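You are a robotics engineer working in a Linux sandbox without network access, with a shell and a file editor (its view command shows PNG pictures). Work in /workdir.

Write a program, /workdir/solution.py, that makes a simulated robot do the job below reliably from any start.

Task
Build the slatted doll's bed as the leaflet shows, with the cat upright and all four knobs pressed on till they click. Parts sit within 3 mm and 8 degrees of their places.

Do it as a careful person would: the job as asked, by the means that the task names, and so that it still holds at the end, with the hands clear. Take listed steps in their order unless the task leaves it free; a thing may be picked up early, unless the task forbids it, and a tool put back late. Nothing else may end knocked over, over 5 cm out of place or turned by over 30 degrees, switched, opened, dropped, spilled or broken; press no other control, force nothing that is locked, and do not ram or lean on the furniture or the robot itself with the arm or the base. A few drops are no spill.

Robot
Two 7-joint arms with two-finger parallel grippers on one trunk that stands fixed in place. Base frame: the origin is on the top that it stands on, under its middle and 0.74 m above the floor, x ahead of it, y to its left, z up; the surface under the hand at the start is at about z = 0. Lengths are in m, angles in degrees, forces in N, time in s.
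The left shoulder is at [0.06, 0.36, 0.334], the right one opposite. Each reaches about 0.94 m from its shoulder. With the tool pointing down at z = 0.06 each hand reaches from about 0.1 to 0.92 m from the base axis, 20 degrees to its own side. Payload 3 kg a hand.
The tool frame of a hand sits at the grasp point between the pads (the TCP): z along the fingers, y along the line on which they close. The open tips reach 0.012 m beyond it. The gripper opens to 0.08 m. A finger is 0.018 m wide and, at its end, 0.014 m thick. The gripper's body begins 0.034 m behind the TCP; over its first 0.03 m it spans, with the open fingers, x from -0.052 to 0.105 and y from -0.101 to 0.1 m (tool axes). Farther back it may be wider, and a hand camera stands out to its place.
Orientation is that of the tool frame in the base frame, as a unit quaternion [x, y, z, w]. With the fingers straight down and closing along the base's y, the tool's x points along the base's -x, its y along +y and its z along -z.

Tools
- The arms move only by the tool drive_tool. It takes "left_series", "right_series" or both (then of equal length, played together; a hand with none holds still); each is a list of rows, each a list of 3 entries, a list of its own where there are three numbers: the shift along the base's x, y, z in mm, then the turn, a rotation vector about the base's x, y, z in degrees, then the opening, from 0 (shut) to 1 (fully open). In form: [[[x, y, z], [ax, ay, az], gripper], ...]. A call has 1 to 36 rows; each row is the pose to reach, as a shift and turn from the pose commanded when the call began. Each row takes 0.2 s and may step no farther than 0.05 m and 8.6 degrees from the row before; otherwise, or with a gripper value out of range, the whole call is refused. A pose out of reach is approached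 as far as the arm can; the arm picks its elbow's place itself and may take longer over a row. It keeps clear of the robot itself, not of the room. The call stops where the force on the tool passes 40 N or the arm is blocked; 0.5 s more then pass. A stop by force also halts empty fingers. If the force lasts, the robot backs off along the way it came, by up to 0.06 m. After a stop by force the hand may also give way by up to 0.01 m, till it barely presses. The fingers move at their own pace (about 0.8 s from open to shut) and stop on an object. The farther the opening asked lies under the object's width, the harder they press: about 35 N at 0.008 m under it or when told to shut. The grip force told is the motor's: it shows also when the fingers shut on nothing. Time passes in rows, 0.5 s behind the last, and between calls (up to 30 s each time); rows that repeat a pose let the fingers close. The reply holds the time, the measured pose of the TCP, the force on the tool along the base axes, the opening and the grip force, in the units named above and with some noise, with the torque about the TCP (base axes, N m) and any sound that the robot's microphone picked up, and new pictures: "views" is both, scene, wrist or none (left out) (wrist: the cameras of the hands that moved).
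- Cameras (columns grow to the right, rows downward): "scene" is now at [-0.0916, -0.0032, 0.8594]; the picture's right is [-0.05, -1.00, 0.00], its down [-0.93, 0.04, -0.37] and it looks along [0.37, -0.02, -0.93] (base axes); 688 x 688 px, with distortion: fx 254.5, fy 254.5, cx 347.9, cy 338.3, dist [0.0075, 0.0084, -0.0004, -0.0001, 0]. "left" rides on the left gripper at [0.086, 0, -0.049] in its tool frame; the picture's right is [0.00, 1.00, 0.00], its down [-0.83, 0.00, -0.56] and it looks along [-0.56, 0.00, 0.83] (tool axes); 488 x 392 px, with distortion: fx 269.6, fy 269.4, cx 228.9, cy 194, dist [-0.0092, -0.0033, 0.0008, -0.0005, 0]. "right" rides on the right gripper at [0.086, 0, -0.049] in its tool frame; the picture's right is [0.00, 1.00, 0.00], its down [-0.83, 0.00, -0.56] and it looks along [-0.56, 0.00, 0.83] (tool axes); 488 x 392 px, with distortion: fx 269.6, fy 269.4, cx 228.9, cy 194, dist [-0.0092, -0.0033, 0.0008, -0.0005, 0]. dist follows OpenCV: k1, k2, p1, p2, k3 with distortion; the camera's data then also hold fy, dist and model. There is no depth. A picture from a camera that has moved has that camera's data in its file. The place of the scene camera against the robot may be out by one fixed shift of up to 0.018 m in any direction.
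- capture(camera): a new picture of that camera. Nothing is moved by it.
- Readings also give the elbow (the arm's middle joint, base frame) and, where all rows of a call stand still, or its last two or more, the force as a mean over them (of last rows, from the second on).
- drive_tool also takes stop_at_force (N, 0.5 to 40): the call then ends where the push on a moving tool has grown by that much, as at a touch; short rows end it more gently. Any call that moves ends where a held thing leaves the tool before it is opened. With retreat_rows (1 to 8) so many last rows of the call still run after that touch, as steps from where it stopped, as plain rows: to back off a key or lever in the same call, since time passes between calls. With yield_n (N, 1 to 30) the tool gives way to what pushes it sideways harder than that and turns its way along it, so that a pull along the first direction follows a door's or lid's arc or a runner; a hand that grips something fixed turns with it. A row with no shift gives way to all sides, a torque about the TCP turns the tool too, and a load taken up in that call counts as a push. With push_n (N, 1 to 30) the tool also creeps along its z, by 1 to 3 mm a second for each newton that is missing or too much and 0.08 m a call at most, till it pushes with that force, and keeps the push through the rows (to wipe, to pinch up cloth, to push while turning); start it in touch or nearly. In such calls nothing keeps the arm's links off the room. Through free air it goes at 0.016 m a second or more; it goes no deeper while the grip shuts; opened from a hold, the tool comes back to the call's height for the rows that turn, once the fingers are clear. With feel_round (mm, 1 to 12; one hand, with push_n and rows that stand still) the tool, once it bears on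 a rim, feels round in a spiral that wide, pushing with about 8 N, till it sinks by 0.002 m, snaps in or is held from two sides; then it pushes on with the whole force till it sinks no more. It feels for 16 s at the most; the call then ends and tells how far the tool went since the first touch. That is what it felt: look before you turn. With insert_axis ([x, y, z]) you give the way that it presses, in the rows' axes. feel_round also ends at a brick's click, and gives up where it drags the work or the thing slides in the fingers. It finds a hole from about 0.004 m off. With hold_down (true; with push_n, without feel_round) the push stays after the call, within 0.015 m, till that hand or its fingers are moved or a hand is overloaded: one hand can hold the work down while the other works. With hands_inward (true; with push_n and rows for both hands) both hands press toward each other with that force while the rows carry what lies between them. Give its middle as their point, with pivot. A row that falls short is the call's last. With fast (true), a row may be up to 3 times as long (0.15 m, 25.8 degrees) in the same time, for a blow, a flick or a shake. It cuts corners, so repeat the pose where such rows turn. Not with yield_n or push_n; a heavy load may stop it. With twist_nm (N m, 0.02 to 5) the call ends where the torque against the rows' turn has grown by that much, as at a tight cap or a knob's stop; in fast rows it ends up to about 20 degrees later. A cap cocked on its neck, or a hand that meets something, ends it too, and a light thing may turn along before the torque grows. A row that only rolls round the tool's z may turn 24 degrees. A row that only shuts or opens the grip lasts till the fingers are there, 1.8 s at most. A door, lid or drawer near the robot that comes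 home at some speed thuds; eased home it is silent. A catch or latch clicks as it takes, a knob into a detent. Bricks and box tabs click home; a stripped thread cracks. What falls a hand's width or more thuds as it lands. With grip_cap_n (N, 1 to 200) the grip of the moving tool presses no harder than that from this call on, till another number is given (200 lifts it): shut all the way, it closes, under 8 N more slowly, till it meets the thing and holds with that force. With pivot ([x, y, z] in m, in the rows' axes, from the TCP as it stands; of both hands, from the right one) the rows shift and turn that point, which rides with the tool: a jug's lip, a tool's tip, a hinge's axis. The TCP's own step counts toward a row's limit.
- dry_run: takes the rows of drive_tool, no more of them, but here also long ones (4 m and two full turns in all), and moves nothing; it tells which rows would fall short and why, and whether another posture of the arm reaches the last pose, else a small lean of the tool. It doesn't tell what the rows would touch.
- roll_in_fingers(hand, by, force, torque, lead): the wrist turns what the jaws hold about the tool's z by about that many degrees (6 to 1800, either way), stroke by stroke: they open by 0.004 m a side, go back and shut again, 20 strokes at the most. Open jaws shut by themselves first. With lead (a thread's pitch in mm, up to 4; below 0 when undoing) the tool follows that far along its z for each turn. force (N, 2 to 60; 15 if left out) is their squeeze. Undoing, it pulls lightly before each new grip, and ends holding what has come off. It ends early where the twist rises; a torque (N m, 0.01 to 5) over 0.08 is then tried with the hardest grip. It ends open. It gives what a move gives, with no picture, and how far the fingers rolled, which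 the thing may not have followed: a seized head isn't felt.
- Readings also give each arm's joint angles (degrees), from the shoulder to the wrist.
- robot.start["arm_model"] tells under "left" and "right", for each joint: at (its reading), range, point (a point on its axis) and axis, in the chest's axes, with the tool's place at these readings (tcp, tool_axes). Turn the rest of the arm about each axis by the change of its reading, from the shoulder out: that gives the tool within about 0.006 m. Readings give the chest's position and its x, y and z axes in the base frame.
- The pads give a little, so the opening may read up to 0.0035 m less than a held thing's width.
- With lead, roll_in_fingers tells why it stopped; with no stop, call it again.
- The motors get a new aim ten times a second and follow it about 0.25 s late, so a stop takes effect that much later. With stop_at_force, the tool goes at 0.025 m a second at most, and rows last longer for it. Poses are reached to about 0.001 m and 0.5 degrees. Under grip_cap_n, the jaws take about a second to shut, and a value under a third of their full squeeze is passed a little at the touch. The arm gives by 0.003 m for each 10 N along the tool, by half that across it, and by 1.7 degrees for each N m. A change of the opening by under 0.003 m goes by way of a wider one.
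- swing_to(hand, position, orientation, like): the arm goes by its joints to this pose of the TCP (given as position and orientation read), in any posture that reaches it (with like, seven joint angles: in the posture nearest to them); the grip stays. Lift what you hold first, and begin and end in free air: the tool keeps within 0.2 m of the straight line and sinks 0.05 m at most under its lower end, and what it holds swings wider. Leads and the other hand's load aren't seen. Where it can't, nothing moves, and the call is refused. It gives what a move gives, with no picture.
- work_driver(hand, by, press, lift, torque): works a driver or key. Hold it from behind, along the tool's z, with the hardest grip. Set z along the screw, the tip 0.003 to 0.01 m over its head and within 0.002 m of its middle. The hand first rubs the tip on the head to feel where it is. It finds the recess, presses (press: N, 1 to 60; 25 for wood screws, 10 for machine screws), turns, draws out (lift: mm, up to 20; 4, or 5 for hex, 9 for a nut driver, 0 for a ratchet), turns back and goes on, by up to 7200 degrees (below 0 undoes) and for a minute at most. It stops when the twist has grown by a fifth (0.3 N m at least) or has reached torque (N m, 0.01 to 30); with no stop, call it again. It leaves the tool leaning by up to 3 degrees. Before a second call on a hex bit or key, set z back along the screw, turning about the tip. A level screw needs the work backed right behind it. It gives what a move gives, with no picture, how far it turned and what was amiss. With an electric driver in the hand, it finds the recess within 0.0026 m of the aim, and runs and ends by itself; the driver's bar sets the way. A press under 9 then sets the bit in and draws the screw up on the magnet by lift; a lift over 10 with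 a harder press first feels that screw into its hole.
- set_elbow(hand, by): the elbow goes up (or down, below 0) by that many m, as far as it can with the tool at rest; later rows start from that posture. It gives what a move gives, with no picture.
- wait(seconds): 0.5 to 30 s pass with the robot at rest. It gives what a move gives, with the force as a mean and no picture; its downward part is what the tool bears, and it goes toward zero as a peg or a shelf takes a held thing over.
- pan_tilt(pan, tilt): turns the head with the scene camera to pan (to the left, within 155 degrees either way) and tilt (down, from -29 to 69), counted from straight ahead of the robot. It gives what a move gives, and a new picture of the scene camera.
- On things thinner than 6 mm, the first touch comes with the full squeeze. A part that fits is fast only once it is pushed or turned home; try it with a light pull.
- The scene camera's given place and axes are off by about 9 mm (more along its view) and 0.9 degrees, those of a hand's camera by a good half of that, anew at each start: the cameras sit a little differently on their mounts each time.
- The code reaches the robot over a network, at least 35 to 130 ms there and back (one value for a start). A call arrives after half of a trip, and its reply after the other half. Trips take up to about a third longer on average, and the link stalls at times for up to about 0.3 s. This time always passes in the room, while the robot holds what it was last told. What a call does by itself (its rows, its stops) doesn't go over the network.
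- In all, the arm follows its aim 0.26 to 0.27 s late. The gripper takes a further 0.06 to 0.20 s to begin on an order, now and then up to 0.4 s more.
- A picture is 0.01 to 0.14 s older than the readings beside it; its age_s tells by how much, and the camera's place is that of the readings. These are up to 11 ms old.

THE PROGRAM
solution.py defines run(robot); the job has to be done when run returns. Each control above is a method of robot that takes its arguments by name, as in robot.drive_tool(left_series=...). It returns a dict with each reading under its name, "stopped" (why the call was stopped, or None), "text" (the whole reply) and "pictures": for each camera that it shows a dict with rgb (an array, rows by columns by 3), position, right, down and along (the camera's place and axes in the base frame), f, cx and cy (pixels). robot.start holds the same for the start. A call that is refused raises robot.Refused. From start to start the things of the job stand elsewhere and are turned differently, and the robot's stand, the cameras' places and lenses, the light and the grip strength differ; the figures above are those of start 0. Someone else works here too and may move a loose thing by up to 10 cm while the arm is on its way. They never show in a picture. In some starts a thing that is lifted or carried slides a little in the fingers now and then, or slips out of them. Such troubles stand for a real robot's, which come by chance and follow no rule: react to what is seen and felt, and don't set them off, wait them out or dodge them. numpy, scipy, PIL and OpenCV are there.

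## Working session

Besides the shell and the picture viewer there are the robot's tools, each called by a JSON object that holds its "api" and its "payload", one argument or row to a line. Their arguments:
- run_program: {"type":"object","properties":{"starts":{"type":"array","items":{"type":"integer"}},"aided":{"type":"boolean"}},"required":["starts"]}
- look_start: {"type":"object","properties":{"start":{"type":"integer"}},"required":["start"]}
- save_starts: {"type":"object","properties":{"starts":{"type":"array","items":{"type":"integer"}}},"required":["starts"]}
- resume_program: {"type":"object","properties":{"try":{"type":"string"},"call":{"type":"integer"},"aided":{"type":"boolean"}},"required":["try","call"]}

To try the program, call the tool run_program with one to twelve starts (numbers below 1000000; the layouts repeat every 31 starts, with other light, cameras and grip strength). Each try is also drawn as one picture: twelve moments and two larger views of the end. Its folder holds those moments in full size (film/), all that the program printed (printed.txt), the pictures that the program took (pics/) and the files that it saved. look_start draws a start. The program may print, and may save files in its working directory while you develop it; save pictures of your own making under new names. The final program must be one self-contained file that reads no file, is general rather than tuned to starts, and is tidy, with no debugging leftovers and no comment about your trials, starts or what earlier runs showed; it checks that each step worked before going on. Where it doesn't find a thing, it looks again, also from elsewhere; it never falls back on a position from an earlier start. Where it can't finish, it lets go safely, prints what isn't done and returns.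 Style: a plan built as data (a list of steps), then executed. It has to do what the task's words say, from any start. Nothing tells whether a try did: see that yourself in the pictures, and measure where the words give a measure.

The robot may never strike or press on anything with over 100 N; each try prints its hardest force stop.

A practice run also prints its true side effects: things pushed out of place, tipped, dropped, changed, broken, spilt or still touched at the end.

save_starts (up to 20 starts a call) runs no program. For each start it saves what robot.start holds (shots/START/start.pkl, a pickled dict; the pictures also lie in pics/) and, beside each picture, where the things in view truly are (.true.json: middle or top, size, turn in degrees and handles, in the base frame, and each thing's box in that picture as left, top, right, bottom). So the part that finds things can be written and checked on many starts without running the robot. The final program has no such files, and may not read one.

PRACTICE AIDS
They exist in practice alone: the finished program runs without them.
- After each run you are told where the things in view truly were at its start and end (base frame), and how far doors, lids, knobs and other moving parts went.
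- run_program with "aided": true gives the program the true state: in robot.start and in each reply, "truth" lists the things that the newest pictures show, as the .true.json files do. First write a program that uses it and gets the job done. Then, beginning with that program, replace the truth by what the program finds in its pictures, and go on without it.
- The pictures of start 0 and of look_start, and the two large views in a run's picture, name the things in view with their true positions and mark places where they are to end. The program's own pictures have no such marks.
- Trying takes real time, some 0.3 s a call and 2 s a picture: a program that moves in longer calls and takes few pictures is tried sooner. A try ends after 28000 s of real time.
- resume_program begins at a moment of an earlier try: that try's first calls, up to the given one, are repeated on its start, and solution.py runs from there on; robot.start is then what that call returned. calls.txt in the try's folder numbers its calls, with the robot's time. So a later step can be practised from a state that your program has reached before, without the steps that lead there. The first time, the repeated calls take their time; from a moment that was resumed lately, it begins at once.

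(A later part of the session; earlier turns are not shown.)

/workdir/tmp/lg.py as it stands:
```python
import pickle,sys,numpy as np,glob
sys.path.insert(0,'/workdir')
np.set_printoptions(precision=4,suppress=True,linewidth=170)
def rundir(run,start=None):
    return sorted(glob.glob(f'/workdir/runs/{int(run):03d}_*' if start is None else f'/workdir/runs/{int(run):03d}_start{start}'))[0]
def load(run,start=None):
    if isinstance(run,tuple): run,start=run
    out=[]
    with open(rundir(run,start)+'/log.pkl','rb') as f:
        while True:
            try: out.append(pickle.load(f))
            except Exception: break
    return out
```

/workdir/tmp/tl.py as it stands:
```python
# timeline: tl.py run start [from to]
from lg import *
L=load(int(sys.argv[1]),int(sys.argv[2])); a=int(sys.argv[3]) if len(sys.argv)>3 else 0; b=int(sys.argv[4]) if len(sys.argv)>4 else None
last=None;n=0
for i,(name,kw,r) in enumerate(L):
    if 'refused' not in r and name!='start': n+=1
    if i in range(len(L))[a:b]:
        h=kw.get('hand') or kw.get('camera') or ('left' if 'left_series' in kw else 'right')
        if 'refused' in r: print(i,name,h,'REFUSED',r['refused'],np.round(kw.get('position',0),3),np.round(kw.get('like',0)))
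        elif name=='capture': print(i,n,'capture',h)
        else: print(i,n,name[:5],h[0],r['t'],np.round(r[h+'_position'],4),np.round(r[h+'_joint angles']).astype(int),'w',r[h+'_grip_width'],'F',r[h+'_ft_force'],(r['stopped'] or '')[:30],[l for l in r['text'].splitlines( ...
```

{"api": "run_program", "payload": {
  "starts": [19,20,22,23,24,25,26,28,29]
}}

```text
start 19: the program ran to its end; ended at 252 s after 150 calls; force stops 0; side effects: db slat3 is still touched; picture: runs/021_start19/film.png
truly, at the start (base frame, m): doll bed frame middle [0.315, 0.07, 0.025], turned -90.0 degrees; bed lath middle [0.154, 0.046, 0.006], turned -19.0 degrees; bed lath middle [0.301, -0.167, 0.006], turned -89.0 degrees; bed lath middle [0.286, -0.224, 0.006], turned -93.0 degrees; bed lath middle [0.268, -0.266, 0.006], turned -90.0 degrees; bed lath middle [0.29, -0.342, 0.006], turned -105.0 degrees; headboard slat middle [0.292, 0.408, 0.06], turned -95.0 degrees; headboard slat middle [0.287, 0.356, 0.06], turned -95.0 degrees; headboard slat middle [0.283, 0.304, 0.06], turned -95.0 degrees; headboard slat middle [0.278, 0.252, 0.06], turned -95.0 degrees; footboard panel middle [0.223, 0.338, 0.04], turned -95.0 degrees; tall bed post middle [0.353, 0.402, 0.069], turned -95.0 degrees; tall bed post middle [0.349, 0.35, 0.069], turned -95.0 degrees; head rail middle [0.415, -0.299, 0.008], turned 176.0 degrees; short bed post middle [0.49, 0.472, 0.043], turned 103.0 degrees; short bed post middle [0.436, 0.348, 0.043], turned -146.0 degrees
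truly, at the end (base frame, m): doll bed frame middle [0.316, 0.07, 0.025], turned -90.0 degrees; bed lath middle [0.154, 0.046, 0.006], turned -19.0 degrees; bed lath middle [0.301, -0.167, 0.006], turned -89.0 degrees; bed lath middle [0.286, -0.224, 0.006], turned -93.0 degrees; bed lath middle [0.268, -0.266, 0.006], turned -90.0 degrees; bed lath middle [0.29, -0.342, 0.006], turned -105.0 degrees; headboard slat middle [0.292, 0.407, 0.06], turned -95.0 degrees; headboard slat middle [0.287, 0.356, 0.06], turned -95.0 degrees; headboard slat middle [0.283, 0.304, 0.06], turned -95.0 degrees; headboard slat middle [0.346, 0.187, 0.119], turned -90.0 degrees; footboard panel middle [0.223, 0.338, 0.04], turned -95.0 degrees; tall bed post middle [0.388, 0.186, 0.098], turned -90.0 degrees; tall bed post middle [0.244, 0.187, 0.098], turned -91.0 degrees; head rail middle [0.415, -0.299, 0.008], turned 176.0 degrees; short bed post middle [0.49, 0.472, 0.043], turned 103.0 degrees; short bed post middle [0.436, 0.348, 0.043], turned -146.0 degrees
{}
TROUBLE stand the slats between them Trouble('the part would not go in')

start 20: the program ran to its end; ended at 215 s after 112 calls; force stops 0; side effects: none; picture: runs/021_start20/film.png
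truly, at the start (base frame, m): doll bed frame middle [0.313, -0.037, 0.025], turned -89.0 degrees; bed lath middle [0.297, -0.469, 0.006], turned 94.0 degrees; bed lath middle [0.25, -0.205, 0.006], turned -92.0 degrees; bed lath middle [0.233, -0.291, 0.006], turned -78.0 degrees; bed lath middle [0.273, -0.366, 0.006], turned 92.0 degrees; bed lath middle [0.307, -0.417, 0.006], turned -94.0 degrees; headboard slat middle [0.25, 0.32, 0.06], turned -68.0 degrees; headboard slat middle [0.27, 0.272, 0.06], turned -68.0 degrees; headboard slat middle [0.289, 0.223, 0.06], turned -68.0 degrees; headboard slat middle [0.309, 0.175, 0.06], turned -68.0 degrees; footboard panel middle [0.221, 0.227, 0.04], turned -68.0 degrees; tall bed post middle [0.308, 0.343, 0.069], turned -68.0 degrees; tall bed post middle [0.327, 0.295, 0.069], turned -68.0 degrees; head rail middle [0.439, -0.317, 0.008], turned -3.0 degrees; short bed post middle [0.195, 0.069, 0.043], turned -65.0 degrees; short bed post middle [0.309, 0.405, 0.043], turned 66.0 degrees
truly, at the end (base frame, m): doll bed frame middle [0.312, -0.039, 0.025], turned -90.0 degrees; bed lath middle [0.297, -0.469, 0.006], turned 94.0 degrees; bed lath middle [0.25, -0.205, 0.006], turned -92.0 degrees; bed lath middle [0.312, -0.079, 0.05], turned -90.0 degrees; bed lath middle [0.273, -0.366, 0.006], turned 92.0 degrees; bed lath middle [0.307, -0.417, 0.006], turned -94.0 degrees; headboard slat middle [0.25, 0.32, 0.06], turned -68.0 degrees; headboard slat middle [0.27, 0.272, 0.06], turned -68.0 degrees; headboard slat middle [0.289, 0.223, 0.06], turned -68.0 degrees; headboard slat middle [0.309, 0.175, 0.06], turned -68.0 degrees; footboard panel middle [0.221, 0.227, 0.04], turned -68.0 degrees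; tall bed post middle [0.308, 0.343, 0.069], turned -68.0 degrees; tall bed post middle [0.327, 0.295, 0.069], turned -68.0 degrees; head rail middle [0.439, -0.317, 0.008], turned -3.0 degrees; short bed post middle [0.195, 0.069, 0.043], turned -65.0 degrees; short bed post middle [0.309, 0.405, 0.043], turned 66.0 degrees
{}

start 22: the program ran to its end; ended at 174 s after 100 calls; force stops 0; side effects: db foot post1 is still touched; picture: runs/021_start22/film.png
truly, at the start (base frame, m): doll bed frame middle [0.262, -0.07, 0.025], turned -92.0 degrees; bed lath middle [0.586, -0.393, 0.006], turned -179.0 degrees; bed lath middle [0.043, -0.193, 0.006], turned 4.0 degrees; bed lath middle [0.289, -0.302, 0.006], turned -161.0 degrees; bed lath middle [0.235, -0.416, 0.006], turned -84.0 degrees; bed lath middle [0.284, -0.482, 0.006], turned -102.0 degrees; headboard slat middle [0.236, 0.27, 0.06], turned -101.0 degrees; headboard slat middle [0.226, 0.219, 0.06], turned -101.0 degrees; headboard slat middle [0.217, 0.168, 0.06], turned -101.0 degrees; headboard slat middle [0.207, 0.117, 0.06], turned -101.0 degrees; footboard panel middle [0.161, 0.209, 0.04], turned -101.0 degrees; tall bed post middle [0.297, 0.258, 0.069], turned -101.0 degrees; tall bed post middle [0.287, 0.207, 0.069], turned -101.0 degrees; head rail middle [0.377, -0.306, 0.008], turned -1.0 degrees; short bed post middle [0.082, -0.075, 0.043], turned 103.0 degrees; short bed post middle [0.448, 0.251, 0.043], turned -100.0 degrees
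truly, at the end (base frame, m): doll bed frame middle [0.263, -0.072, 0.025], turned -91.0 degrees; bed lath middle [0.586, -0.393, 0.006], turned -179.0 degrees; bed lath middle [0.043, -0.193, 0.006], turned 4.0 degrees; bed lath middle [0.289, -0.302, 0.006], turned -161.0 degrees; bed lath middle [0.235, -0.416, 0.006], turned -84.0 degrees; bed lath middle [0.284, -0.482, 0.006], turned -102.0 degrees; headboard slat middle [0.236, 0.27, 0.06], turned -101.0 degrees; headboard slat middle [0.226, 0.219, 0.06], turned -101.0 degrees; headboard slat middle [0.217, 0.168, 0.06], turned -101.0 degrees; headboard slat middle [0.207, 0.117, 0.06], turned -101.0 degrees; footboard panel middle [0.161, 0.209, 0.04], turned -101.0 degrees; tall bed post middle [0.297, 0.258, 0.069], turned -101.0 degrees; tall bed post middle [0.287, 0.207, 0.069], turned -101.0 degrees; head rail middle [0.377, -0.306, 0.008], turned -1.0 degrees; short bed post middle [0.082, -0.075, 0.043], turned 103.0 degrees; short bed post middle [0.332, -0.191, 0.103], turned -92.0 degrees
{}
TROUBLE stand the short posts at the foot Trouble('the part would not go in')

start 23: the program ran to its end; ended at 190 s after 104 calls; force stops 0; side effects: db slat3 is still touched; picture: runs/021_start23/film.png
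truly, at the start (base frame, m): doll bed frame middle [0.318, -0.142, 0.025], turned -94.0 degrees; bed lath middle [0.313, -0.311, 0.006], turned -93.0 degrees; bed lath middle [0.249, -0.369, 0.006], turned 77.0 degrees; bed lath middle [0.116, -0.164, 0.006], turned 36.0 degrees; bed lath middle [0.239, -0.525, 0.006], turned -116.0 degrees; headboard slat middle [0.315, 0.222, 0.06], turned -87.0 degrees; headboard slat middle [0.318, 0.171, 0.06], turned -87.0 degrees; headboard slat middle [0.321, 0.119, 0.06], turned -87.0 degrees; headboard slat middle [0.323, 0.067, 0.06], turned -87.0 degrees; footboard panel middle [0.257, 0.145, 0.04], turned -87.0 degrees; tall bed post middle [0.377, 0.226, 0.069], turned -87.0 degrees; tall bed post middle [0.38, 0.174, 0.069], turned -87.0 degrees; head rail middle [0.414, -0.437, 0.008], turned 13.0 degrees; short bed post middle [0.076, 0.086, 0.043], turned 134.0 degrees; short bed post middle [0.139, -0.041, 0.043], turned -94.0 degrees; foot rail middle [0.542, -0.487, 0.008], turned -46.0 degrees
truly, at the end (base frame, m): doll bed frame middle [0.303, -0.178, 0.025], turned -101.0 degrees; bed lath middle [0.308, -0.321, 0.006], turned -101.0 degrees; bed lath middle [0.249, -0.369, 0.006], turned 77.0 degrees; bed lath middle [0.116, -0.164, 0.006], turned 36.0 degrees; bed lath middle [0.239, -0.525, 0.006], turned -116.0 degrees; bed lath middle [0.193, -0.432, 0.006], turned -88.0 degrees; headboard slat middle [0.457, 0.008, 0.076], turned 166.0 degrees; headboard slat middle [0.427, 0.014, 0.074], turned 167.0 degrees; headboard slat middle [0.378, 0.026, 0.067], turned 167.0 degrees; headboard slat middle [0.342, -0.067, 0.103], turned 79.0 degrees; footboard panel middle [0.427, 0.075, 0.051],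 turned 167.0 degrees; tall bed post middle [0.255, -0.049, 0.098], turned -11.0 degrees; tall bed post middle [0.396, -0.077, 0.098], turned -8.0 degrees; head rail middle [0.414, -0.437, 0.008], turned 13.0 degrees; short bed post middle [0.076, 0.086, 0.043], turned 134.0 degrees; short bed post middle [0.139, -0.041, 0.043], turned -94.0 degrees
{}
TROUBLE stand the slats between them Trouble('the left arm did not get there (None)')

start 24: the program ran to its end; ended at 207 s after 114 calls; force stops 0; side effects: none; picture: runs/021_start24/film.png
truly, at the start (base frame, m): doll bed frame middle [0.328, 0.034, 0.025], turned -95.0 degrees; bed lath middle [0.141, -0.081, 0.006], turned 126.0 degrees; bed lath middle [0.376, -0.132, 0.006], turned -88.0 degrees; bed lath middle [0.094, -0.17, 0.006], turned 82.0 degrees; bed lath middle [0.241, -0.29, 0.006], turned -76.0 degrees; bed lath middle [0.306, -0.364, 0.006], turned -77.0 degrees; headboard slat middle [0.318, 0.363, 0.06], turned -89.0 degrees; headboard slat middle [0.319, 0.311, 0.06], turned -89.0 degrees; headboard slat middle [0.32, 0.259, 0.06], turned -89.0 degrees; headboard slat middle [0.32, 0.207, 0.06], turned -89.0 degrees; footboard panel middle [0.257, 0.288, 0.04], turned -89.0 degrees; tall bed post middle [0.38, 0.364, 0.069], turned -89.0 degrees; tall bed post middle [0.381, 0.312, 0.069], turned -89.0 degrees; head rail middle [0.519, -0.423, 0.008], turned 116.0 degrees; short bed post middle [0.13, 0.147, 0.043], turned 38.0 degrees; short bed post middle [0.466, 0.159, 0.043], turned 139.0 degrees
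truly, at the end (base frame, m): doll bed frame middle [0.323, 0.032, 0.025], turned -96.0 degrees; bed lath middle [0.319, -0.008, 0.05], turned -96.0 degrees; bed lath middle [0.376, -0.132, 0.006], turned -88.0 degrees; bed lath middle [0.094, -0.17, 0.006], turned 82.0 degrees; bed lath middle [0.241, -0.29, 0.006], turned -76.0 degrees; bed lath middle [0.306, -0.364, 0.006], turned -77.0 degrees; headboard slat middle [0.318, 0.363, 0.06], turned -89.0 degrees; headboard slat middle [0.319, 0.311, 0.06], turned -89.0 degrees; headboard slat middle [0.32, 0.259, 0.06], turned -89.0 degrees; headboard slat middle [0.32, 0.207, 0.06], turned -89.0 degrees; footboard panel middle [0.257, 0.288, 0.04], turned -89.0 degrees; tall bed post middle [0.38, 0.364, 0.069], turned -89.0 degrees; tall bed post middle [0.381, 0.312, 0.069], turned -89.0 degrees; head rail middle [0.519, -0.423, 0.008], turned 116.0 degrees; short bed post middle [0.13, 0.147, 0.043], turned 38.0 degrees; foot rail middle [0.501, -0.284, 0.008], turned 97.0 degrees
{}

start 25: the program ran to its end; ended at 254 s after 137 calls; force stops 0; side effects: none; picture: runs/021_start25/film.png
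truly, at the start (base frame, m): doll bed frame middle [0.28, 0.035, 0.025], turned -179.0 degrees; bed lath middle [0.426, -0.13, 0.006], turned -87.0 degrees; bed lath middle [0.326, -0.26, 0.006], turned -96.0 degrees; bed lath middle [0.111, -0.227, 0.006], turned 95.0 degrees; bed lath middle [0.277, -0.36, 0.006], turned -95.0 degrees; bed lath middle [0.235, -0.417, 0.006], turned -79.0 degrees; headboard slat middle [0.251, 0.317, 0.06], turned -87.0 degrees; headboard slat middle [0.254, 0.265, 0.06], turned -87.0 degrees; headboard slat middle [0.257, 0.213, 0.06], turned -87.0 degrees; headboard slat middle [0.259, 0.161, 0.06], turned -87.0 degrees; footboard panel middle [0.193, 0.239, 0.04], turned -87.0 degrees; tall bed post middle [0.313, 0.32, 0.069], turned -87.0 degrees; tall bed post middle [0.316, 0.268, 0.069], turned -87.0 degrees; head rail middle [0.43, -0.3, 0.008], turned -1.0 degrees; short bed post middle [0.4, 0.328, 0.043], turned 10.0 degrees; short bed post middle [0.468, 0.086, 0.043], turned 24.0 degrees
truly, at the end (base frame, m): doll bed frame middle [0.281, 0.032, 0.025], turned -179.0 degrees; bed lath middle [0.426, -0.13, 0.006], turned -87.0 degrees; bed lath middle [0.326, -0.26, 0.006], turned -96.0 degrees; bed lath middle [0.111, -0.227, 0.006], turned 95.0 degrees; bed lath middle [0.277, -0.36, 0.006], turned -95.0 degrees; bed lath middle [0.235, -0.417, 0.006], turned -79.0 degrees; headboard slat middle [0.251, 0.317, 0.06], turned -87.0 degrees; headboard slat middle [0.254, 0.265, 0.06], turned -87.0 degrees; headboard slat middle [0.257, 0.213, 0.06], turned -87.0 degrees; headboard slat middle [0.398, -0.008, 0.088], turned 1.0 degrees; footboard panel middle [0.193, 0.239, 0.04], turned -87.0 degrees; tall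 bed post middle [0.313, 0.32, 0.069], turned -87.0 degrees; tall bed post middle [0.397, 0.105, 0.098], turned 1.0 degrees; head rail middle [0.43, -0.3, 0.008], turned -1.0 degrees; short bed post middle [0.4, 0.328, 0.043], turned 10.0 degrees; short bed post middle [0.468, 0.086, 0.043], turned 24.0 degrees
{}

start 26: the program ran to its end; ended at 112 s after 60 calls; force stops 0; side effects: none; picture: runs/021_start26/film.png
truly, at the start (base frame, m): doll bed frame middle [0.254, 0.042, 0.025], turned 4.0 degrees; bed lath middle [0.321, -0.093, 0.006], turned -96.0 degrees; bed lath middle [0.303, -0.208, 0.006], turned -86.0 degrees; bed lath middle [0.143, -0.133, 0.006], turned -142.0 degrees; bed lath middle [0.267, -0.252, 0.006], turned -91.0 degrees; bed lath middle [0.274, -0.309, 0.006], turned -98.0 degrees; headboard slat middle [0.316, 0.419, 0.06], turned -88.0 degrees; headboard slat middle [0.318, 0.367, 0.06], turned -88.0 degrees; headboard slat middle [0.32, 0.315, 0.06], turned -88.0 degrees; headboard slat middle [0.322, 0.263, 0.06], turned -88.0 degrees; footboard panel middle [0.257, 0.342, 0.04], turned -88.0 degrees; tall bed post middle [0.378, 0.421, 0.069], turned -88.0 degrees; tall bed post middle [0.38, 0.369, 0.069], turned -88.0 degrees; head rail middle [0.428, -0.224, 0.008], turned 172.0 degrees; short bed post middle [0.454, 0.216, 0.043], turned -96.0 degrees; short bed post middle [0.377, 0.51, 0.043], turned -40.0 degrees
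truly, at the end (base frame, m): doll bed frame middle [0.254, 0.042, 0.025], turned 4.0 degrees; bed lath middle [0.321, -0.093, 0.006], turned -96.0 degrees; bed lath middle [0.303, -0.208, 0.006], turned -86.0 degrees; bed lath middle [0.143, -0.133, 0.006], turned -142.0 degrees; bed lath middle [0.267, -0.252, 0.006], turned -91.0 degrees; bed lath middle [0.274, -0.309, 0.006], turned -98.0 degrees; headboard slat middle [0.316, 0.419, 0.06], turned -88.0 degrees; headboard slat middle [0.318, 0.367, 0.06], turned -88.0 degrees; headboard slat middle [0.32, 0.315, 0.06], turned -88.0 degrees; headboard slat middle [0.322, 0.263, 0.06], turned -88.0 degrees; footboard panel middle [0.257, 0.342, 0.04], turned -88.0 degrees; tall bed post middle [0.378, 0.421, 0.069], turned -88.0 degrees; tall bed post middle [0.38, 0.369, 0.069], turned -88.0 degrees; head rail middle [0.428, -0.224, 0.008], turned 172.0 degrees; short bed post middle [0.455, 0.208, 0.043], turned -92.0 degrees; short bed post middle [0.377, 0.51, 0.043], turned -40.0 degrees
{}
TROUBLE stand the short posts at the foot Dropped('left')

start 28: the program ran to its end; ended at 249 s after 117 calls; force stops 0; side effects: none; picture: runs/021_start28/film.png
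truly, at the start (base frame, m): doll bed frame middle [0.325, 0.167, 0.025], turned -88.0 degrees; bed lath middle [0.245, 0.001, 0.006], turned -90.0 degrees; bed lath middle [0.331, -0.134, 0.006], turned 4.0 degrees; bed lath middle [0.568, -0.156, 0.006], turned -13.0 degrees; bed lath middle [0.152, -0.21, 0.006], turned -9.0 degrees; bed lath middle [0.298, -0.251, 0.006], turned 94.0 degrees; headboard slat middle [0.331, 0.511, 0.06], turned -94.0 degrees; headboard slat middle [0.328, 0.459, 0.06], turned -94.0 degrees; headboard slat middle [0.324, 0.408, 0.06], turned -94.0 degrees; headboard slat middle [0.32, 0.356, 0.06], turned -94.0 degrees; footboard panel middle [0.264, 0.441, 0.04], turned -94.0 degrees; tall bed post middle [0.393, 0.507, 0.069], turned -94.0 degrees; tall bed post middle [0.389, 0.455, 0.069], turned -94.0 degrees; head rail middle [0.42, -0.073, 0.008], turned -9.0 degrees; short bed post middle [0.287, 0.612, 0.043], turned 150.0 degrees; short bed post middle [0.275, 0.57, 0.043], turned 6.0 degrees
truly, at the end (base frame, m): doll bed frame middle [0.31, 0.172, 0.025], turned -90.0 degrees; bed lath middle [0.31, 0.132, 0.05], turned 90.0 degrees; bed lath middle [0.331, -0.134, 0.006], turned 4.0 degrees; bed lath middle [0.568, -0.156, 0.006], turned -13.0 degrees; bed lath middle [0.152, -0.21, 0.006], turned -9.0 degrees; bed lath middle [0.298, -0.251, 0.006], turned 94.0 degrees; headboard slat middle [0.331, 0.511, 0.06], turned -94.0 degrees; headboard slat middle [0.328, 0.459, 0.06], turned -94.0 degrees; headboard slat middle [0.324, 0.408, 0.06], turned -94.0 degrees; headboard slat middle [0.32, 0.356, 0.06], turned -94.0 degrees; footboard panel middle [0.264, 0.441, 0.04], turned -94.0 degrees; tall bed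 post middle [0.393, 0.507, 0.069], turned -94.0 degrees; tall bed post middle [0.389, 0.455, 0.069], turned -94.0 degrees; head rail middle [0.42, -0.073, 0.008], turned -9.0 degrees; short bed post middle [0.275, 0.57, 0.043], turned 6.0 degrees; foot rail middle [0.483, -0.096, 0.008], turned 1.0 degrees
{}

start 29: the program ran to its end; ended at 248 s after 134 calls; force stops 0; side effects: none; picture: runs/021_start29/film.png
truly, at the start (base frame, m): doll bed frame middle [0.315, -0.03, 0.025], turned -90.0 degrees; bed lath middle [0.307, -0.197, 0.006], turned -98.0 degrees; bed lath middle [0.226, -0.26, 0.006], turned -81.0 degrees; bed lath middle [0.281, -0.323, 0.006], turned -94.0 degrees; bed lath middle [0.133, -0.042, 0.006], turned 27.0 degrees; bed lath middle [0.251, -0.437, 0.006], turned 69.0 degrees; headboard slat middle [0.302, 0.301, 0.06], turned -89.0 degrees; headboard slat middle [0.303, 0.249, 0.06], turned -89.0 degrees; headboard slat middle [0.303, 0.197, 0.06], turned -89.0 degrees; headboard slat middle [0.304, 0.145, 0.06], turned -89.0 degrees; footboard panel middle [0.241, 0.225, 0.04], turned -89.0 degrees; tall bed post middle [0.364, 0.302, 0.069], turned -89.0 degrees; tall bed post middle [0.365, 0.25, 0.069], turned -89.0 degrees; head rail middle [0.418, -0.31, 0.008], turned 1.0 degrees; short bed post middle [0.262, 0.398, 0.043], turned 85.0 degrees; short bed post middle [0.446, 0.317, 0.043], turned 102.0 degrees
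truly, at the end (base frame, m): doll bed frame middle [0.315, -0.03, 0.025], turned -90.0 degrees; bed lath middle [0.307, -0.197, 0.006], turned -98.0 degrees; bed lath middle [0.226, -0.26, 0.006], turned -81.0 degrees; bed lath middle [0.281, -0.323, 0.006], turned -94.0 degrees; bed lath middle [0.133, -0.042, 0.006], turned 27.0 degrees; bed lath middle [0.251, -0.437, 0.006], turned 69.0 degrees; headboard slat middle [0.302, 0.301, 0.06], turned -89.0 degrees; headboard slat middle [0.303, 0.249, 0.06], turned -89.0 degrees; headboard slat middle [0.303, 0.197, 0.06], turned -89.0 degrees; headboard slat middle [0.356, 0.087, 0.088], turned -90.0 degrees; footboard panel middle [0.241, 0.225, 0.04], turned -89.0 degrees; tall bed post middle [0.364, 0.302, 0.069], turned -89.0 degrees; tall bed post middle [0.243, 0.087, 0.098], turned -90.0 degrees; head rail middle [0.418, -0.31, 0.008], turned 1.0 degrees; short bed post middle [0.262, 0.398, 0.043], turned 85.0 degrees; short bed post middle [0.446, 0.317, 0.043], turned 102.0 degrees
{}
```

```bash
cd /workdir; for s in 14 17 18; do cp runs/020_start$s/stock.pkl tmp/stock/$s.pkl; done; for s in 19 20 22 23 24 25 26 28 29; do cp runs/021_start$s/stock.pkl tmp/stock/$s.pkl; done; for s in 20 24 28 25 29; do echo == $s; cat runs/021_start$s/log.txt | sed 's/stopped in row/st/g; s/  */ /g' | cut -c1-360; done
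```

```text
== 20
calibrated 0.97 8 85.1

lath [40. 0.] l 85 c4.5 seen 0.67 [-0.1 -0.5] seen 0.70 [-0.1 -0.2] | held 0.99 [-0.7 -0.2 4.5] [-0. -0.3 0. ] frame 0.99 [-0.2 -0.3] 0.06
 B from [-1.2 -1.3 8. ] > [-0.6 -0.7 -4.1] [-0.5, -0.6, -0.2] 'st 3 (left hand): it sank and bears again, or is held from two sides; the commanded pose is now the measured one' dt 4.8 | held 0.99 [-0. -0.1 -0.1] [ 0.1 0. -0.1] frame 0.97 [ 0.1 -0.1] 0.01
 C from [-0. -0.7 8.4] land [ 0. -1.4 1.9] > [-0.5 -0.8 0.9] [-1.7, 0.6, 0.6] None dt 6.0 | held 1.00 [ 0.1 -0.1 0.1] [ 0.1 -0.4 -0.1] frame 0.99 [0.1 0.3] 0.0
 D from [-1.1 -1.1 8.2] land [-1.4 -0.4 -0.5] dt 2.9 | held 0.99 [-0. -0.1 -0. ] [ 0.1 -0.1 -0.1] frame 0.99 [-0.3 0. ] 0.01
 B from [-0.6 0.5 8.1] > [-0.6 -0.3 -4.2] [-1.1, -0.8, 1.5] 'st 3 (left hand): it sank and bears again, or is held from two sides; the commanded pose is now the measured one' dt 7.2 | held 0.99 [-0. -0.1 -0.1] [ 0.1 -0.8 -0.2] frame 0.99 [ 1.2 -0.1] 0.15
 C from [0.4 0.9 8.1] land [0.6 1.3 1.6] > [-0.8 0.7 0.4] [-0.7, -3.7, 2.0] None dt 6.1 | held 0.99 [-0.1 -0.1 -0.1] [ 0.1 -1. -0.2] frame 0.97 [-0.3 0.4] 0.07
 D from [ 0.3 -1.1 8.2] land [-0.4 -1.1 1.2] > [-2.8 -0.9 -4.4] [1.7, 0.3, 2.9] None dt 6.2 | held 0.99 [ 0.1 -0.1 0.1] [ 0. -0.5 -0.1] frame 0.99 [-2.7 -0.3] 0.14
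 B from [ 1.2 -0.5 8. ] > [ 1.4 -0.6 -4.1] [-0.5, -0.3, 0.6] 'st 3 (left hand): it sank and bears again, or is held from two sides; the commanded pose is now the measured one' dt 9.7 | held 1.00 [-0. -0. 0.1] [ 0. 0.2 -0. ] frame 0.99 [ 2.7 -0.7] 0.22
 C from [ 0.9 -0.7 8.1] land [ 0.4 -1. 1.6] > [-1.7 -0.6 -3.9] [1.9, 0.3, 1.0] None dt 6.2 | held 1.00 [-0.1 -0.1 0.1] [ 0. -0.5 -0. ] frame 0.99 [-1. -0.2] 0.34
 D from [-0.3 -1.5 8.5] land [ 0.6 -1.8 1.6] > [-1.9 -1.7 -2.9] [2.6, 0.4, 0.6] None dt 6.0
 A | held 1.00 [ 0. -0.1 0. ] [ 0. 0.4 -0. ] frame 0.99 [-1.5 -1.1] 0.29 > [0.1 1.3 1.4] > [-0.4 -0.6 0. ] | check 1.00 [-0.3 -0.3 -5.3]
== 24
calibrated 0.98 8 81.1

lath [40. 0.] l 81 c2.9 seen 0.62 [-0.9 -0.5] seen 0.71 [-1.8 -0.8] | held 0.99 [1.2 0.1 0.3] [-0. -0.2 -0. ] frame 0.99 [0.6 0.4] 0.03
 B from [-0.8 -1. 8.5] > [-0.4 -0.7 0. ] [0.2, -1.3, 0.4] 'st 3 (left hand): it sank and bears again, or is held from two sides; the commanded pose is now the measured one' dt 3.6 | held 0.98 [1.3 0.1 0.3] [-0. -0.3 -0. ] frame 0.99 [-1.2 -0.6] 0.14
 C from [0.3 1.1 8.1] land [0.6 0.4 4.4] > [ 0.7 0.7 -0.1] [-1.7, 1.0, 2.0] None dt 5.4 | held 0.99 [1.3 0.1 0.3] [-0. -0.3 0. ] frame 0.99 [-0.6 1. ] 0.03
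 D from [0.4 0.9 7.8] land [0.4 0.8 0. ] dt 2.6 | held 0.99 [1.1 0.2 0.3] [-0. -0.3 0. ] frame 0.99 [-0.3 0.2] 0.0
 B from [ 0.8 -0.7 8. ] > [1.2 0.7 0.2] [-0.2, -0.8, 0.6] 'st 3 (left hand): it sank and bears again, or is held from two sides; the commanded pose is now the measured one' dt 3.3 | held 0.98 [1.1 0.2 0.3] [-0. -0.3 0. ] frame 0.99 [0.1 0.1] 0.01
 C from [ 0.4 -1. 8. ] land [ 0.6 -0.8 5.2] > [ 0.4 -0.9 1.3] [0.5, 0.5, 0.5] None down [ 0.4 -1. 0.1] dt 6.5 | held 0.99 [1.1 0.2 0.4] [-0. -0.4 0. ] frame 0.99 [-0.3 -0.6] 0.07
 D from [-0.9 -0.2 8.3] land [-1.8 -0.2 5.8] > [-0.6 -0.4 4.3] [2.9, 1.2, 4.6] None > [-1.6 -0.4 -0.2] [0.0, -0.2, 3.0] None dt 8.6 | held 0.99 [1.2 0.1 0.3] [-0. -0.5 0. ] frame 0.99 [-2.6 -0.3] 0.25
 B from [ 0.6 -1.3 7.8] > [-0.1 0.1 -0. ] [0.8, 0.2, -0.1] 'st 3 (left hand): it sank and bears again, or is held from two sides; the commanded pose is now the measured one' dt 3.9 | held 0.99 [1.3 0.1 0.3] [ 0. -0.4 0. ] frame 0.99 [-0.4 -0.5] 0.17
 C from [-0.3 -0.7 8.2] land [-0.1 -1. 5.6] > [-0.1 -1. 5.3] [-0.2, 2.0, 2.7] None > [-0. -0.8 4. ] [-0.3, 0.8, -0.4] None > [ 0.5 -1.7 -0. ] [0.6, 0.6, 2.7] None dt 12.2 | held 0.98 [1.2 0.1 0.2] [ 0. -0.3 0. ] frame 0.96 [-0.4 -1.3] 0.16
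 D from [ 0.9 -0.4 8.6] land [ 0.9 -0.4 4.8] > [ 1.4 -0.8 0.1] [0.4, 1.9, 2.9] None dt 5.1
 A | held 0.99 [ 1.5 0.2 -0.1] [0. 0.5 0.1] frame 0.96 [ 0.1 -0.1] 0.07 > [-0.1 -0.5 0.2] | check 0.88 [ 0.1 -0.7 -0.4]
== 28
calibrated 0.98 8 87.4

lath [40. 0.] l 87 c3.6 seen 0.83 [-1.2 0.6] seen 0.67 [1.3 0.1] | held 0.89 [2.2 0.1 0.6] [-0. -0. 0.1] frame 0.98 [-0.5 0.1] 0.05
 B from [ 0.8 -0.7 8.4] > [-2.5 2. -0.1] [0.3, 0.1, 1.0] 'st 3 (left hand): it sank and bears again, or is held from two sides; the commanded pose is now the measured one' dt 7.5 | held 0.89 [1.7 0.1 0.5] [-0. 0.2 0.1] frame 0.99 [-2.4 1.9] 0.32
 C from [0.2 1.4 7.9] land [0.4 1. 5.3] > [0.1 1. 5.2] [0.4, -3.7, 2.5] None > [-0.4 0.9 4. ] [1.2, -0.5, 2.9] None > [ 0.4 1. -0.1] [1.5, -1.2, 2.3] None dt 12.6 | held 0.91 [1.3 0.1 0.5] [-0. 0.1 0.1] frame 0.94 [-1.9 1.9] 0.08
 D from [-1.2 -0.7 8. ] land [-1.6 -0.5 4.6] > [-0.7 -0.9 1.7] [-0.5, 0.5, 3.5] None down [-0.8 -0.7 1.8] > [-0. -0.2 1.3] [0.8, -0.5, 3.3] None down [-0.4 0. 1.4] > [-0.7 -0.7 1.2] [1.2, 0.2, 2.9] None down [-1.2 -0.7 -0. ] dt 16.7 | held 0.88 [ 0.3 -0. 0.2] [-0. 0.7 0. ] frame 0.95 [-2.1 -0.1] 0.07
 B from [-1.5 -0.1 7.9] > [-3.2 -1. 0. ] [-0.1, -2.8, 2.6] None dt 18.0 | held 0.89 [-1.7 0. -0.7] [-0. 0.4 -0. ] frame 0.97 [-4.1 -0.1] 0.33
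 C from [ 1.2 -0.3 8.4] land [ 1.9 -0.3 0.4] dt 2.6 | held 0.89 [-0. 0. -0.6] [-0. 0.5 -0. ] frame 0.99 [ 0.8 -0.3] 0.06
 D from [0.9 0.4 7.9] land [ 1.1 -0.1 5. ] > [ 2.1 -0.3 -0.2] [-1.7, 0.3, 3.2] None dt 5.6 | held 0.86 [-0.7 0.1 -0.5] [-0. 0.4 0. ] frame 0.99 [0.2 0.3] 0.28
 B from [-0.7 0.8 7.9] > [-2.3 2.1 -0.9] [0.4, -1.0, 1.0] 'st 3 (left hand): it sank and bears again, or is held from two sides; the commanded pose is now the measured one' dt 15.9 | held 0.91 [ 0.3 -0.1 -0.2] [-0. -0.5 -0.1] frame 0.99 [-2.7 1.9] 0.62
 C from [-1. -0.5 7.8] land [-1.2 -0.6 4.6] > [-0.5 -0.5 2.6] [1.7, -0.3, 1.1] None > [-0.6 -1. -0.6] [1.9, 0.7, 2.3] None dt 9.0 | held 0.84 [-1. -0.1 0.6] [-0. -0.7 -0.1] frame 0.99 [-1.7 -0.2] 0.09
 D from [-1.6 -0. 7.5] land [-1.3 -0.5 2.1] > [-0.9 -0.9 0.5] [0.7, 0.7, 4.2] None dt 6.0
 A | held 0.79 [-2.4 -0.1 -0.4] [ 0. 0. -0.] frame 0.99 [-0.1 -0.1] 0.19 > [-0.3 -0.5 0.3] | check 0.87 [ 0.1 -0.2 0.2]
== 25
calibrated 0.98 8 80.2

tall post [-117. -72.] r 80 c0.8 seen 0.76 [-0.4 0.2] seen 0.79 [0.1 0.4] | held 0.93 [ 0. 0.1 -0.2] [ 0.1 -0. -0. ] frame 0.99 [-0.2 -0.3] 0.02
 B from [ 0.9 -0.1 17.7] > [-0.1 0.4 0.1] [0.7, -0.2, 0.6] 'st 3 (right hand): it sank and bears again, or is held from two sides; the commanded pose is now the measured one' dt 4.4 | held 0.90 [-0. 0. -0.2] [ 0.1 0. -0. ] frame 0.99 [ 0.1 -0. ] 0.0
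 C from [ 0.2 1.3 17. ] land [ 0.4 1.5 14.5] > [-0.7 1.4 10.5] [-0.3, -1.0, -0.5] None down [-0.7 1.6 -0.1] dt 8.6 | held 0.87 [-0.7 -0. -0.3] [ 0.1 -0.8 -0. ] frame 0.99 [-0. 1.] 0.24
 D from [-1.7 -0.9 17.1] land [-1. -0.7 0.1] dt 4.8
 A | held 0.87 [-0.8 0. -0.2] [ 0.1 -0.6 -0. ] frame 0.99 [-0.6 -0.5] 0.08 > [ 0.6 -0.3 0. ] | check 0.88 [0.7 0. 0.1]
slat [-117. 40.] r 158 c0.8 seen 0.77 [-0.6 -1. ] seen 0.66 [-2.9 1.2] | held 0.76 [ 0.3 0.4 -0.7] [-0.1 -0.2 -0. ] frame 0.99 [0.1 0.6] 0.05
 B from [-0.9 -0.1 18.2] > [ 0.3 -0.6 -0.4] [-0.3, 0.0, -1.3] 'st 3 (right hand): it sank and bears again, or is held from two sides; the commanded pose is now the measured one' dt 5.0 | held 0.70 [2.1 0. 1.4] [0. 0.7 0. ] frame 0.99 [ 0. -0.2] 0.11
 C from [ 0.9 0.3 18. ] land [ 1.3 1. 15.1] > [ 0.9 -0.1 11.3] [-1.4, -0.1, 0.6] None down [ 0.8 0.1 -0.2] dt 8.9 | held 0.66 [ 5. -0.1 1.7] [0. 1.9 0. ] frame 0.98 [ 0.3 -0.3] 0.0
 D from [ 0.5 0.9 18.3] land [ 1.5 1.1 15.1] > [ 1.1 1.3 15. ] [-1.0, -0.8, 3.5] None > [ 1.4 0.6 14.9] [0.4, -0.9, 6.2] None > [ 1.7 0.6 15.1] [0.3, -0.8, 3.3] None dt 12.2 | held 0.86 [-4.9 0.4 -1. ] [-0.1 -2.2 -0. ] frame 0.98 [-0. -0.1] 0.0
 B from [ 0.8 -1. 18.7] > [ 0.7 -1.3 -0.8] [-0.2, 0.2, 0.4] 'st 3 (right hand): it sank and bears again, or is held from two sides; the commanded pose is now the measured one' dt 5.4 | held 0.92 [-0.8 0.2 0.3] [-0.1 -0.1 -0. ] frame 0.99 [ 0.3 -0.8] 0.32
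 C from [ 0.1 1.9 18.2] land [ 0. 0.7 13.9] > [ 0.2 0.8 10.9] [-0.5, -0.2, 0.2] None down [ 0.5 1. -0.9] dt 8.5 | held 0.94 [-0.6 0.2 0.3] [-0.1 0. -0. ] frame 0.98 [0. 0.1] 0.01
 D from [-0.3 -1.1 17.8] land [ 0.1 -0.4 13.8] > [ 0.1 -3.2 6. ] [-0.6, 0.3, -0.2] None down [ 0.1 -3.4 -0.9] dt 8.3
 A | held 0.92 [-0.9 0.3 0.3] [-0.1 -0.1 -0. ] frame 0.99 [ 0.7 -2.3] 0.72 > [ 0.2 0.4 -0.8] | check 0.95 [ 0.1 0.4 -1. ]
== 29
calibrated 0.97 8 84.5

tall post [-117. -72.] r 84 c0.0 seen 0.63 [0.2 0.5] seen 0.68 [0.1 0.6] | held 0.86 [-0.9 0. 1.2] [ 0. 0.4 -0. ] frame 0.96 [0.4 0.1] 0.05
 B from [ 1.3 -1. 17.4] > [ 0.5 -0.3 -0.2] [-0.3, -1.0, 0.3] 'st 3 (right hand): it sank and bears again, or is held from two sides; the commanded pose is now the measured one' dt 4.7 | held 0.87 [-1. 0.2 1.1] [-0.1 0.3 -0. ] frame 0.92 [-0.1 -0.4] 0.02
 C from [-0.7 1.5 16.8] land [-0.5 0.5 -0.2] dt 4.5 | held 0.88 [-1.1 0. 1.1] [ 0. 0.2 -0. ] frame 0.93 [-0.1 0.1] 0.04
 D from [ 0.8 0.4 16.6] land [ 1.6 0.4 14.5] > [1.9 0.1 2.7] [-1.3, 0.3, 0.6] None down [ 1.8 -0.1 -0.2] dt 6.9
 A | held 0.90 [-1.1 0.4 0.7] [-0.1 -0.1 0. ] frame 0.98 [ 0.3 -0.3] 0.15 > [ 0.5 0.6 -0.1] | check 0.84 [-0.1 2.1 -1.9]
slat [-117. 40.] r 161 c0.0 seen 0.61 [ 0. -0.7] seen 0.66 [2.2 0.5] | held 0.85 [ 1.9 0.1 -0.4] [0. 0.5 0. ] frame 0.95 [0.3 0. ] 0.01
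 B from [ 0.7 -1.2 17.9] > [ 0.3 0.4 -0.2] [-0.8, -0.5, 0.9] 'st 3 (right hand): it sank and bears again, or is held from two sides; the commanded pose is now the measured one' dt 5.6 | held 0.89 [ 0.2 0. -1.6] [ 0.1 -0.5 0. ] frame 0.97 [-0.3 0.2] 0.01
 C from [ 1.4 -0.6 18. ] land [ 1.3 -0. 14.8] > [ 1.2 -0.4 10.2] [-0.7, -0.8, 0.5] None down [ 1.3 -0. -0.4] dt 8.9 | held 0.94 [ 0.2 0.2 -1.7] [-0. -0.8 0. ] frame 0.99 [ 0.3 -0. ] 0.09
 D from [ 0.4 -1.9 17.8] land [ 1.3 -1. 14.9] > [ 1.1 -1.3 6.2] [-1.0, 1.0, 0.8] None down [ 0.9 -1. -0.2] dt 8.1 | held 0.92 [-0.3 0. -1.4] [ 0.1 -0.7 0. ] frame 0.98 [ 0.1 -0.3] 0.21
 B from [ 0.2 -2. 17.6] > [ 0.8 -0. -0.3] [-0.7, 0.3, 2.0] 'st 3 (right hand): it sank and bears again, or is held from two sides; the commanded pose is now the measured one' dt 4.6 | held 0.90 [-0.1 0.2 -1.7] [-0. -0.8 0. ] frame 0.98 [ 0.2 -0.2] 0.04
 C from [ 0. 0.7 18. ] land [-0.2 0.7 -0.3] dt 4.8 | held 0.79 [-0.5 0.3 -1.2] [-0. -0.3 0. ] frame 0.99 [-0.2 0.5] 0.06
 D from [-0.6 0.2 18.1] land [-0.3 1. 14.7] > [-0.6 0.6 9.3] [1.7, -0.4, 0.1] None down [-0.5 0.7 -0.3] dt 8.4
 A | held 0.83 [-0. 0.2 -1.3] [-0. -0.3 0. ] frame 0.98 [-0.5 0.4] 0.23 > [ 0.7 -0.2 -0.4] | check 0.76 [-0.9 -0.4 -0.1]
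```

```bash
cd /workdir && for s in 19 22 23 26; do echo == $s; cat runs/021_start$s/log.txt | sed 's/stopped in row/st/g; s/  */ /g' | cut -c1-700; done; cd tmp; python tl.py 21 23 96 120 | cut -c1-220;  python tl.py 21 26 52 70 | cut -c1-220
```

```text
== 19
calibrated 0.97 8 85.3

tall post [-117. 72.] r 85 c0.8 seen 0.64 [-0.9 0.3] seen 0.42 [-1. 0.8]
 A | held 0.58 [-1. -0. 0.5] [ 0. -0.4 -0. ] frame 0.88 [-0.3 0.1] 0.09 > [ 0.3 -0.2 0.1] | check 0.81 [ 0.7 2. -2.1]
tall post [-117. -72.] r 137 c0.8 seen 0.69 [ 0.5 -0.4] seen 0.62 [-0.7 0.5]
 A | held 0.63 [-1.4 0.2 0.2] [ 0. -1. -0.] frame 0.90 [0.4 0.1] 0.08 > [ 0. 0.2 13.8] > [-0.8 0. 13.7] > [-0.2 -0.5 0. ] | check 0.85 [ 0.2 1.8 -1.8]
slat [-117. 14.] r 171 c0.8 seen 0.61 [ 0.4 -1.9] seen 0.63 [-1.7 0.6]
 A | held 0.82 [14.8 -0.1 -2.9] [ 0. 15.6 -0. ] frame 0.94 [ 0.7 -0.4] 0.2 > [ 0.6 0.2 11.5] > [-0.4 0.2 11.8] > [ 0.6 0.5 11.5] > [-0. 1. 11.7] > [ 0.1 0.5 11.6] | held 0.69 [-26.9 -0. 11.6] [ -0. -13.6 0. ] frame 0.94 [-0.3 0.3] 0.06 > [ 0.1 -0.3 11.1] > [ 0.5 0.9 11.2] > [-0.3 0.9 11.2] > [-0.6 -0.3 11.4] > [ 0.6 0.1 11.3] | held 0.62 [-2.1 0. 0.8] [ 0. -0.4 -0. ] frame 0.97 [ 0.1 -0.3] 0.0 > [ 0.8 0.2 11.2] > [ 0.3 0.4 11.2] > [ 0.6 -0.1 11.2] > [ 0.4 -0.3 11. ] > [ 0.4 -0.3 11. ]
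== 22
calibrated 0.97 8 77.1

short post [117. 72.] l 77 c0.0 seen 0.58 [ 0.2 -0.5] seen 0.71 [ 0.5 -0.7]
 A | held 0.85 [0.3 0.3 1.5] [0. 0.6 0. ] frame 1.00 [-0.1 -0.3] 0.11 > [-0.6 0.8 2.5] > [-0.4 -0.2 2.5] > [-0.1 0.1 2.4] > [0.5 0.2 2.3] > [ 0.2 -0.3 2.5] | held 0.82 [-0.7 0.3 1.7] [-0. 0.1 0. ] frame 0.99 [ 0.9 -1.1] 0.0 > [-0.3 -0.4 16.2] > [ 0.6 -0.3 16.3] > [ 0.5 -0.1 2.3] > [ 0.2 -0.3 2.5] > [-0.1 0. 2.5] | held 0.81 [-0.5 0.3 1.7] [0. 0.2 0. ] frame 0.99 [ 0.2 -0.3] 0.05 > [ 0.7 -0.8 17. ] > [-0.3 -0.1 16.1] > [-0.3 -0. 2.4] > [0.6 0.1 2.4] > [0.3 0.3 2.3]
== 23
calibrated 0.98 8 82.9

tall post [-117. 72.] l 83 c0.8 seen 0.63 [-0.4 0.2] seen 0.48 [0.2 0.7]
 A | held 0.84 [-0.5 0.2 0.7] [-0. -0. 0.] frame 0.99 [-0.2 0.1] 0.0 > [-0.4 -0.6 0. ] | check 0.88 [-0.4 -0.3 -0.2]
tall post [-117. -72.] l 120 c1.2 seen 0.69 [0.1 0.1] seen 0.77 [ 0.1 -0.1]
 A | held 0.88 [-0.4 0.5 0.3] [-0.2 0.3 0.1] frame 1.00 [0.1 0.1] 0.1 > [0.1 0.1 0. ] | check 0.83 [ 0.7 -0.8 -0.6]
slat [-117. 14.] l 151 c0.0 seen 0.62 [ 0.5 -0.9] seen 0.59 [1. 1.]
 A | held 0.89 [ 20.3 0.1 -17.1] [ 0. 15.8 0. ] frame 0.32 [-6.9 -4.5] 0.07
 the frame is not where it was

 A | held 0.88 [ 6.5 0. -0.6] [ 0. 5.8 -0. ] frame 0.91 [ 0.6 -0.1] 0.01
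== 26
calibrated 0.96 8 83.2

short post [117. -72.] l 83 c0.0 seen 0.54 [-0.7 0. ] seen 0.69 [-0.3 -0.5]
96 96 capture left
97 97 swing l 176.3 [ 0.3048 -0.1419  0.2159] [ 54  15   6 116  17  60  49] w 0.0075 F [-0.2, 0.3, 0.6]  
98 98 capture left
99 99 swing l 180.6 [ 0.3304 -0.1422  0.2152] [ 64  10   0 127 -29  39 -93] w 0.0075 F [-0.2, -0.6, 0.4]  
100 100 capture left
101 101 swing l 186.2 [ 0.3306 -0.1425  0.2754] [ 54   4  12 124 -26  46 -97] w 0.0075 F [0.0, 0.7, -0.3]  
102 102 swing l 188.2 [ 0.3375 -0.0653  0.1716] [  62   12   -8  126   16   54 -148] w 0.0075 F [0.2, 0.0, 0.6]  
103 103 capture left
104 104 swing l 189.4 [ 0.3389 -0.0667  0.13  ] [  55   20   -2  123   18   55 -151] w 0.0075 F [-1.7, 0.2, 14.5]  
52 52 capture left
53 53 swing l 102.4 [0.4542 0.216  0.1154] [  23    4   -3  153    1   23 -166] w 0.0376 F [-0.2, 0.5, -0.6]  
54 54 capture left
55 55 swing l 103.3 [0.4532 0.2159 0.1153] [  23    4   -3  153    1   23 -166] w 0.0376 F [0.7, -0.3, -0.5]  
56 56 drive l 106.5 [0.455  0.2162 0.0555] [  22   15   -2  151    2   13 -168] w 0.0376 F [-1.4, 0.2, -0.1]  
57 57 drive l 107.6 [0.455  0.2161 0.0555] [  22   15   -2  151    2   13 -168] w 0.0216 F [-0.4, 1.1, -0.5]  
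58 58 capture left
59 59 drive l 109.5 [0.4555 0.2155 0.116 ] [  22    4   -2  152    0   23 -166] w 0.0216 F [0.0, 0.2, -0.3]  
60 60 swing l 111.5 [0.4465 0.1363 0.1261] [  29    6    1  148    0   26 -123] w 0.0001 F [0.2, -0.2, -0.4] stopped (left hand): the held  
```

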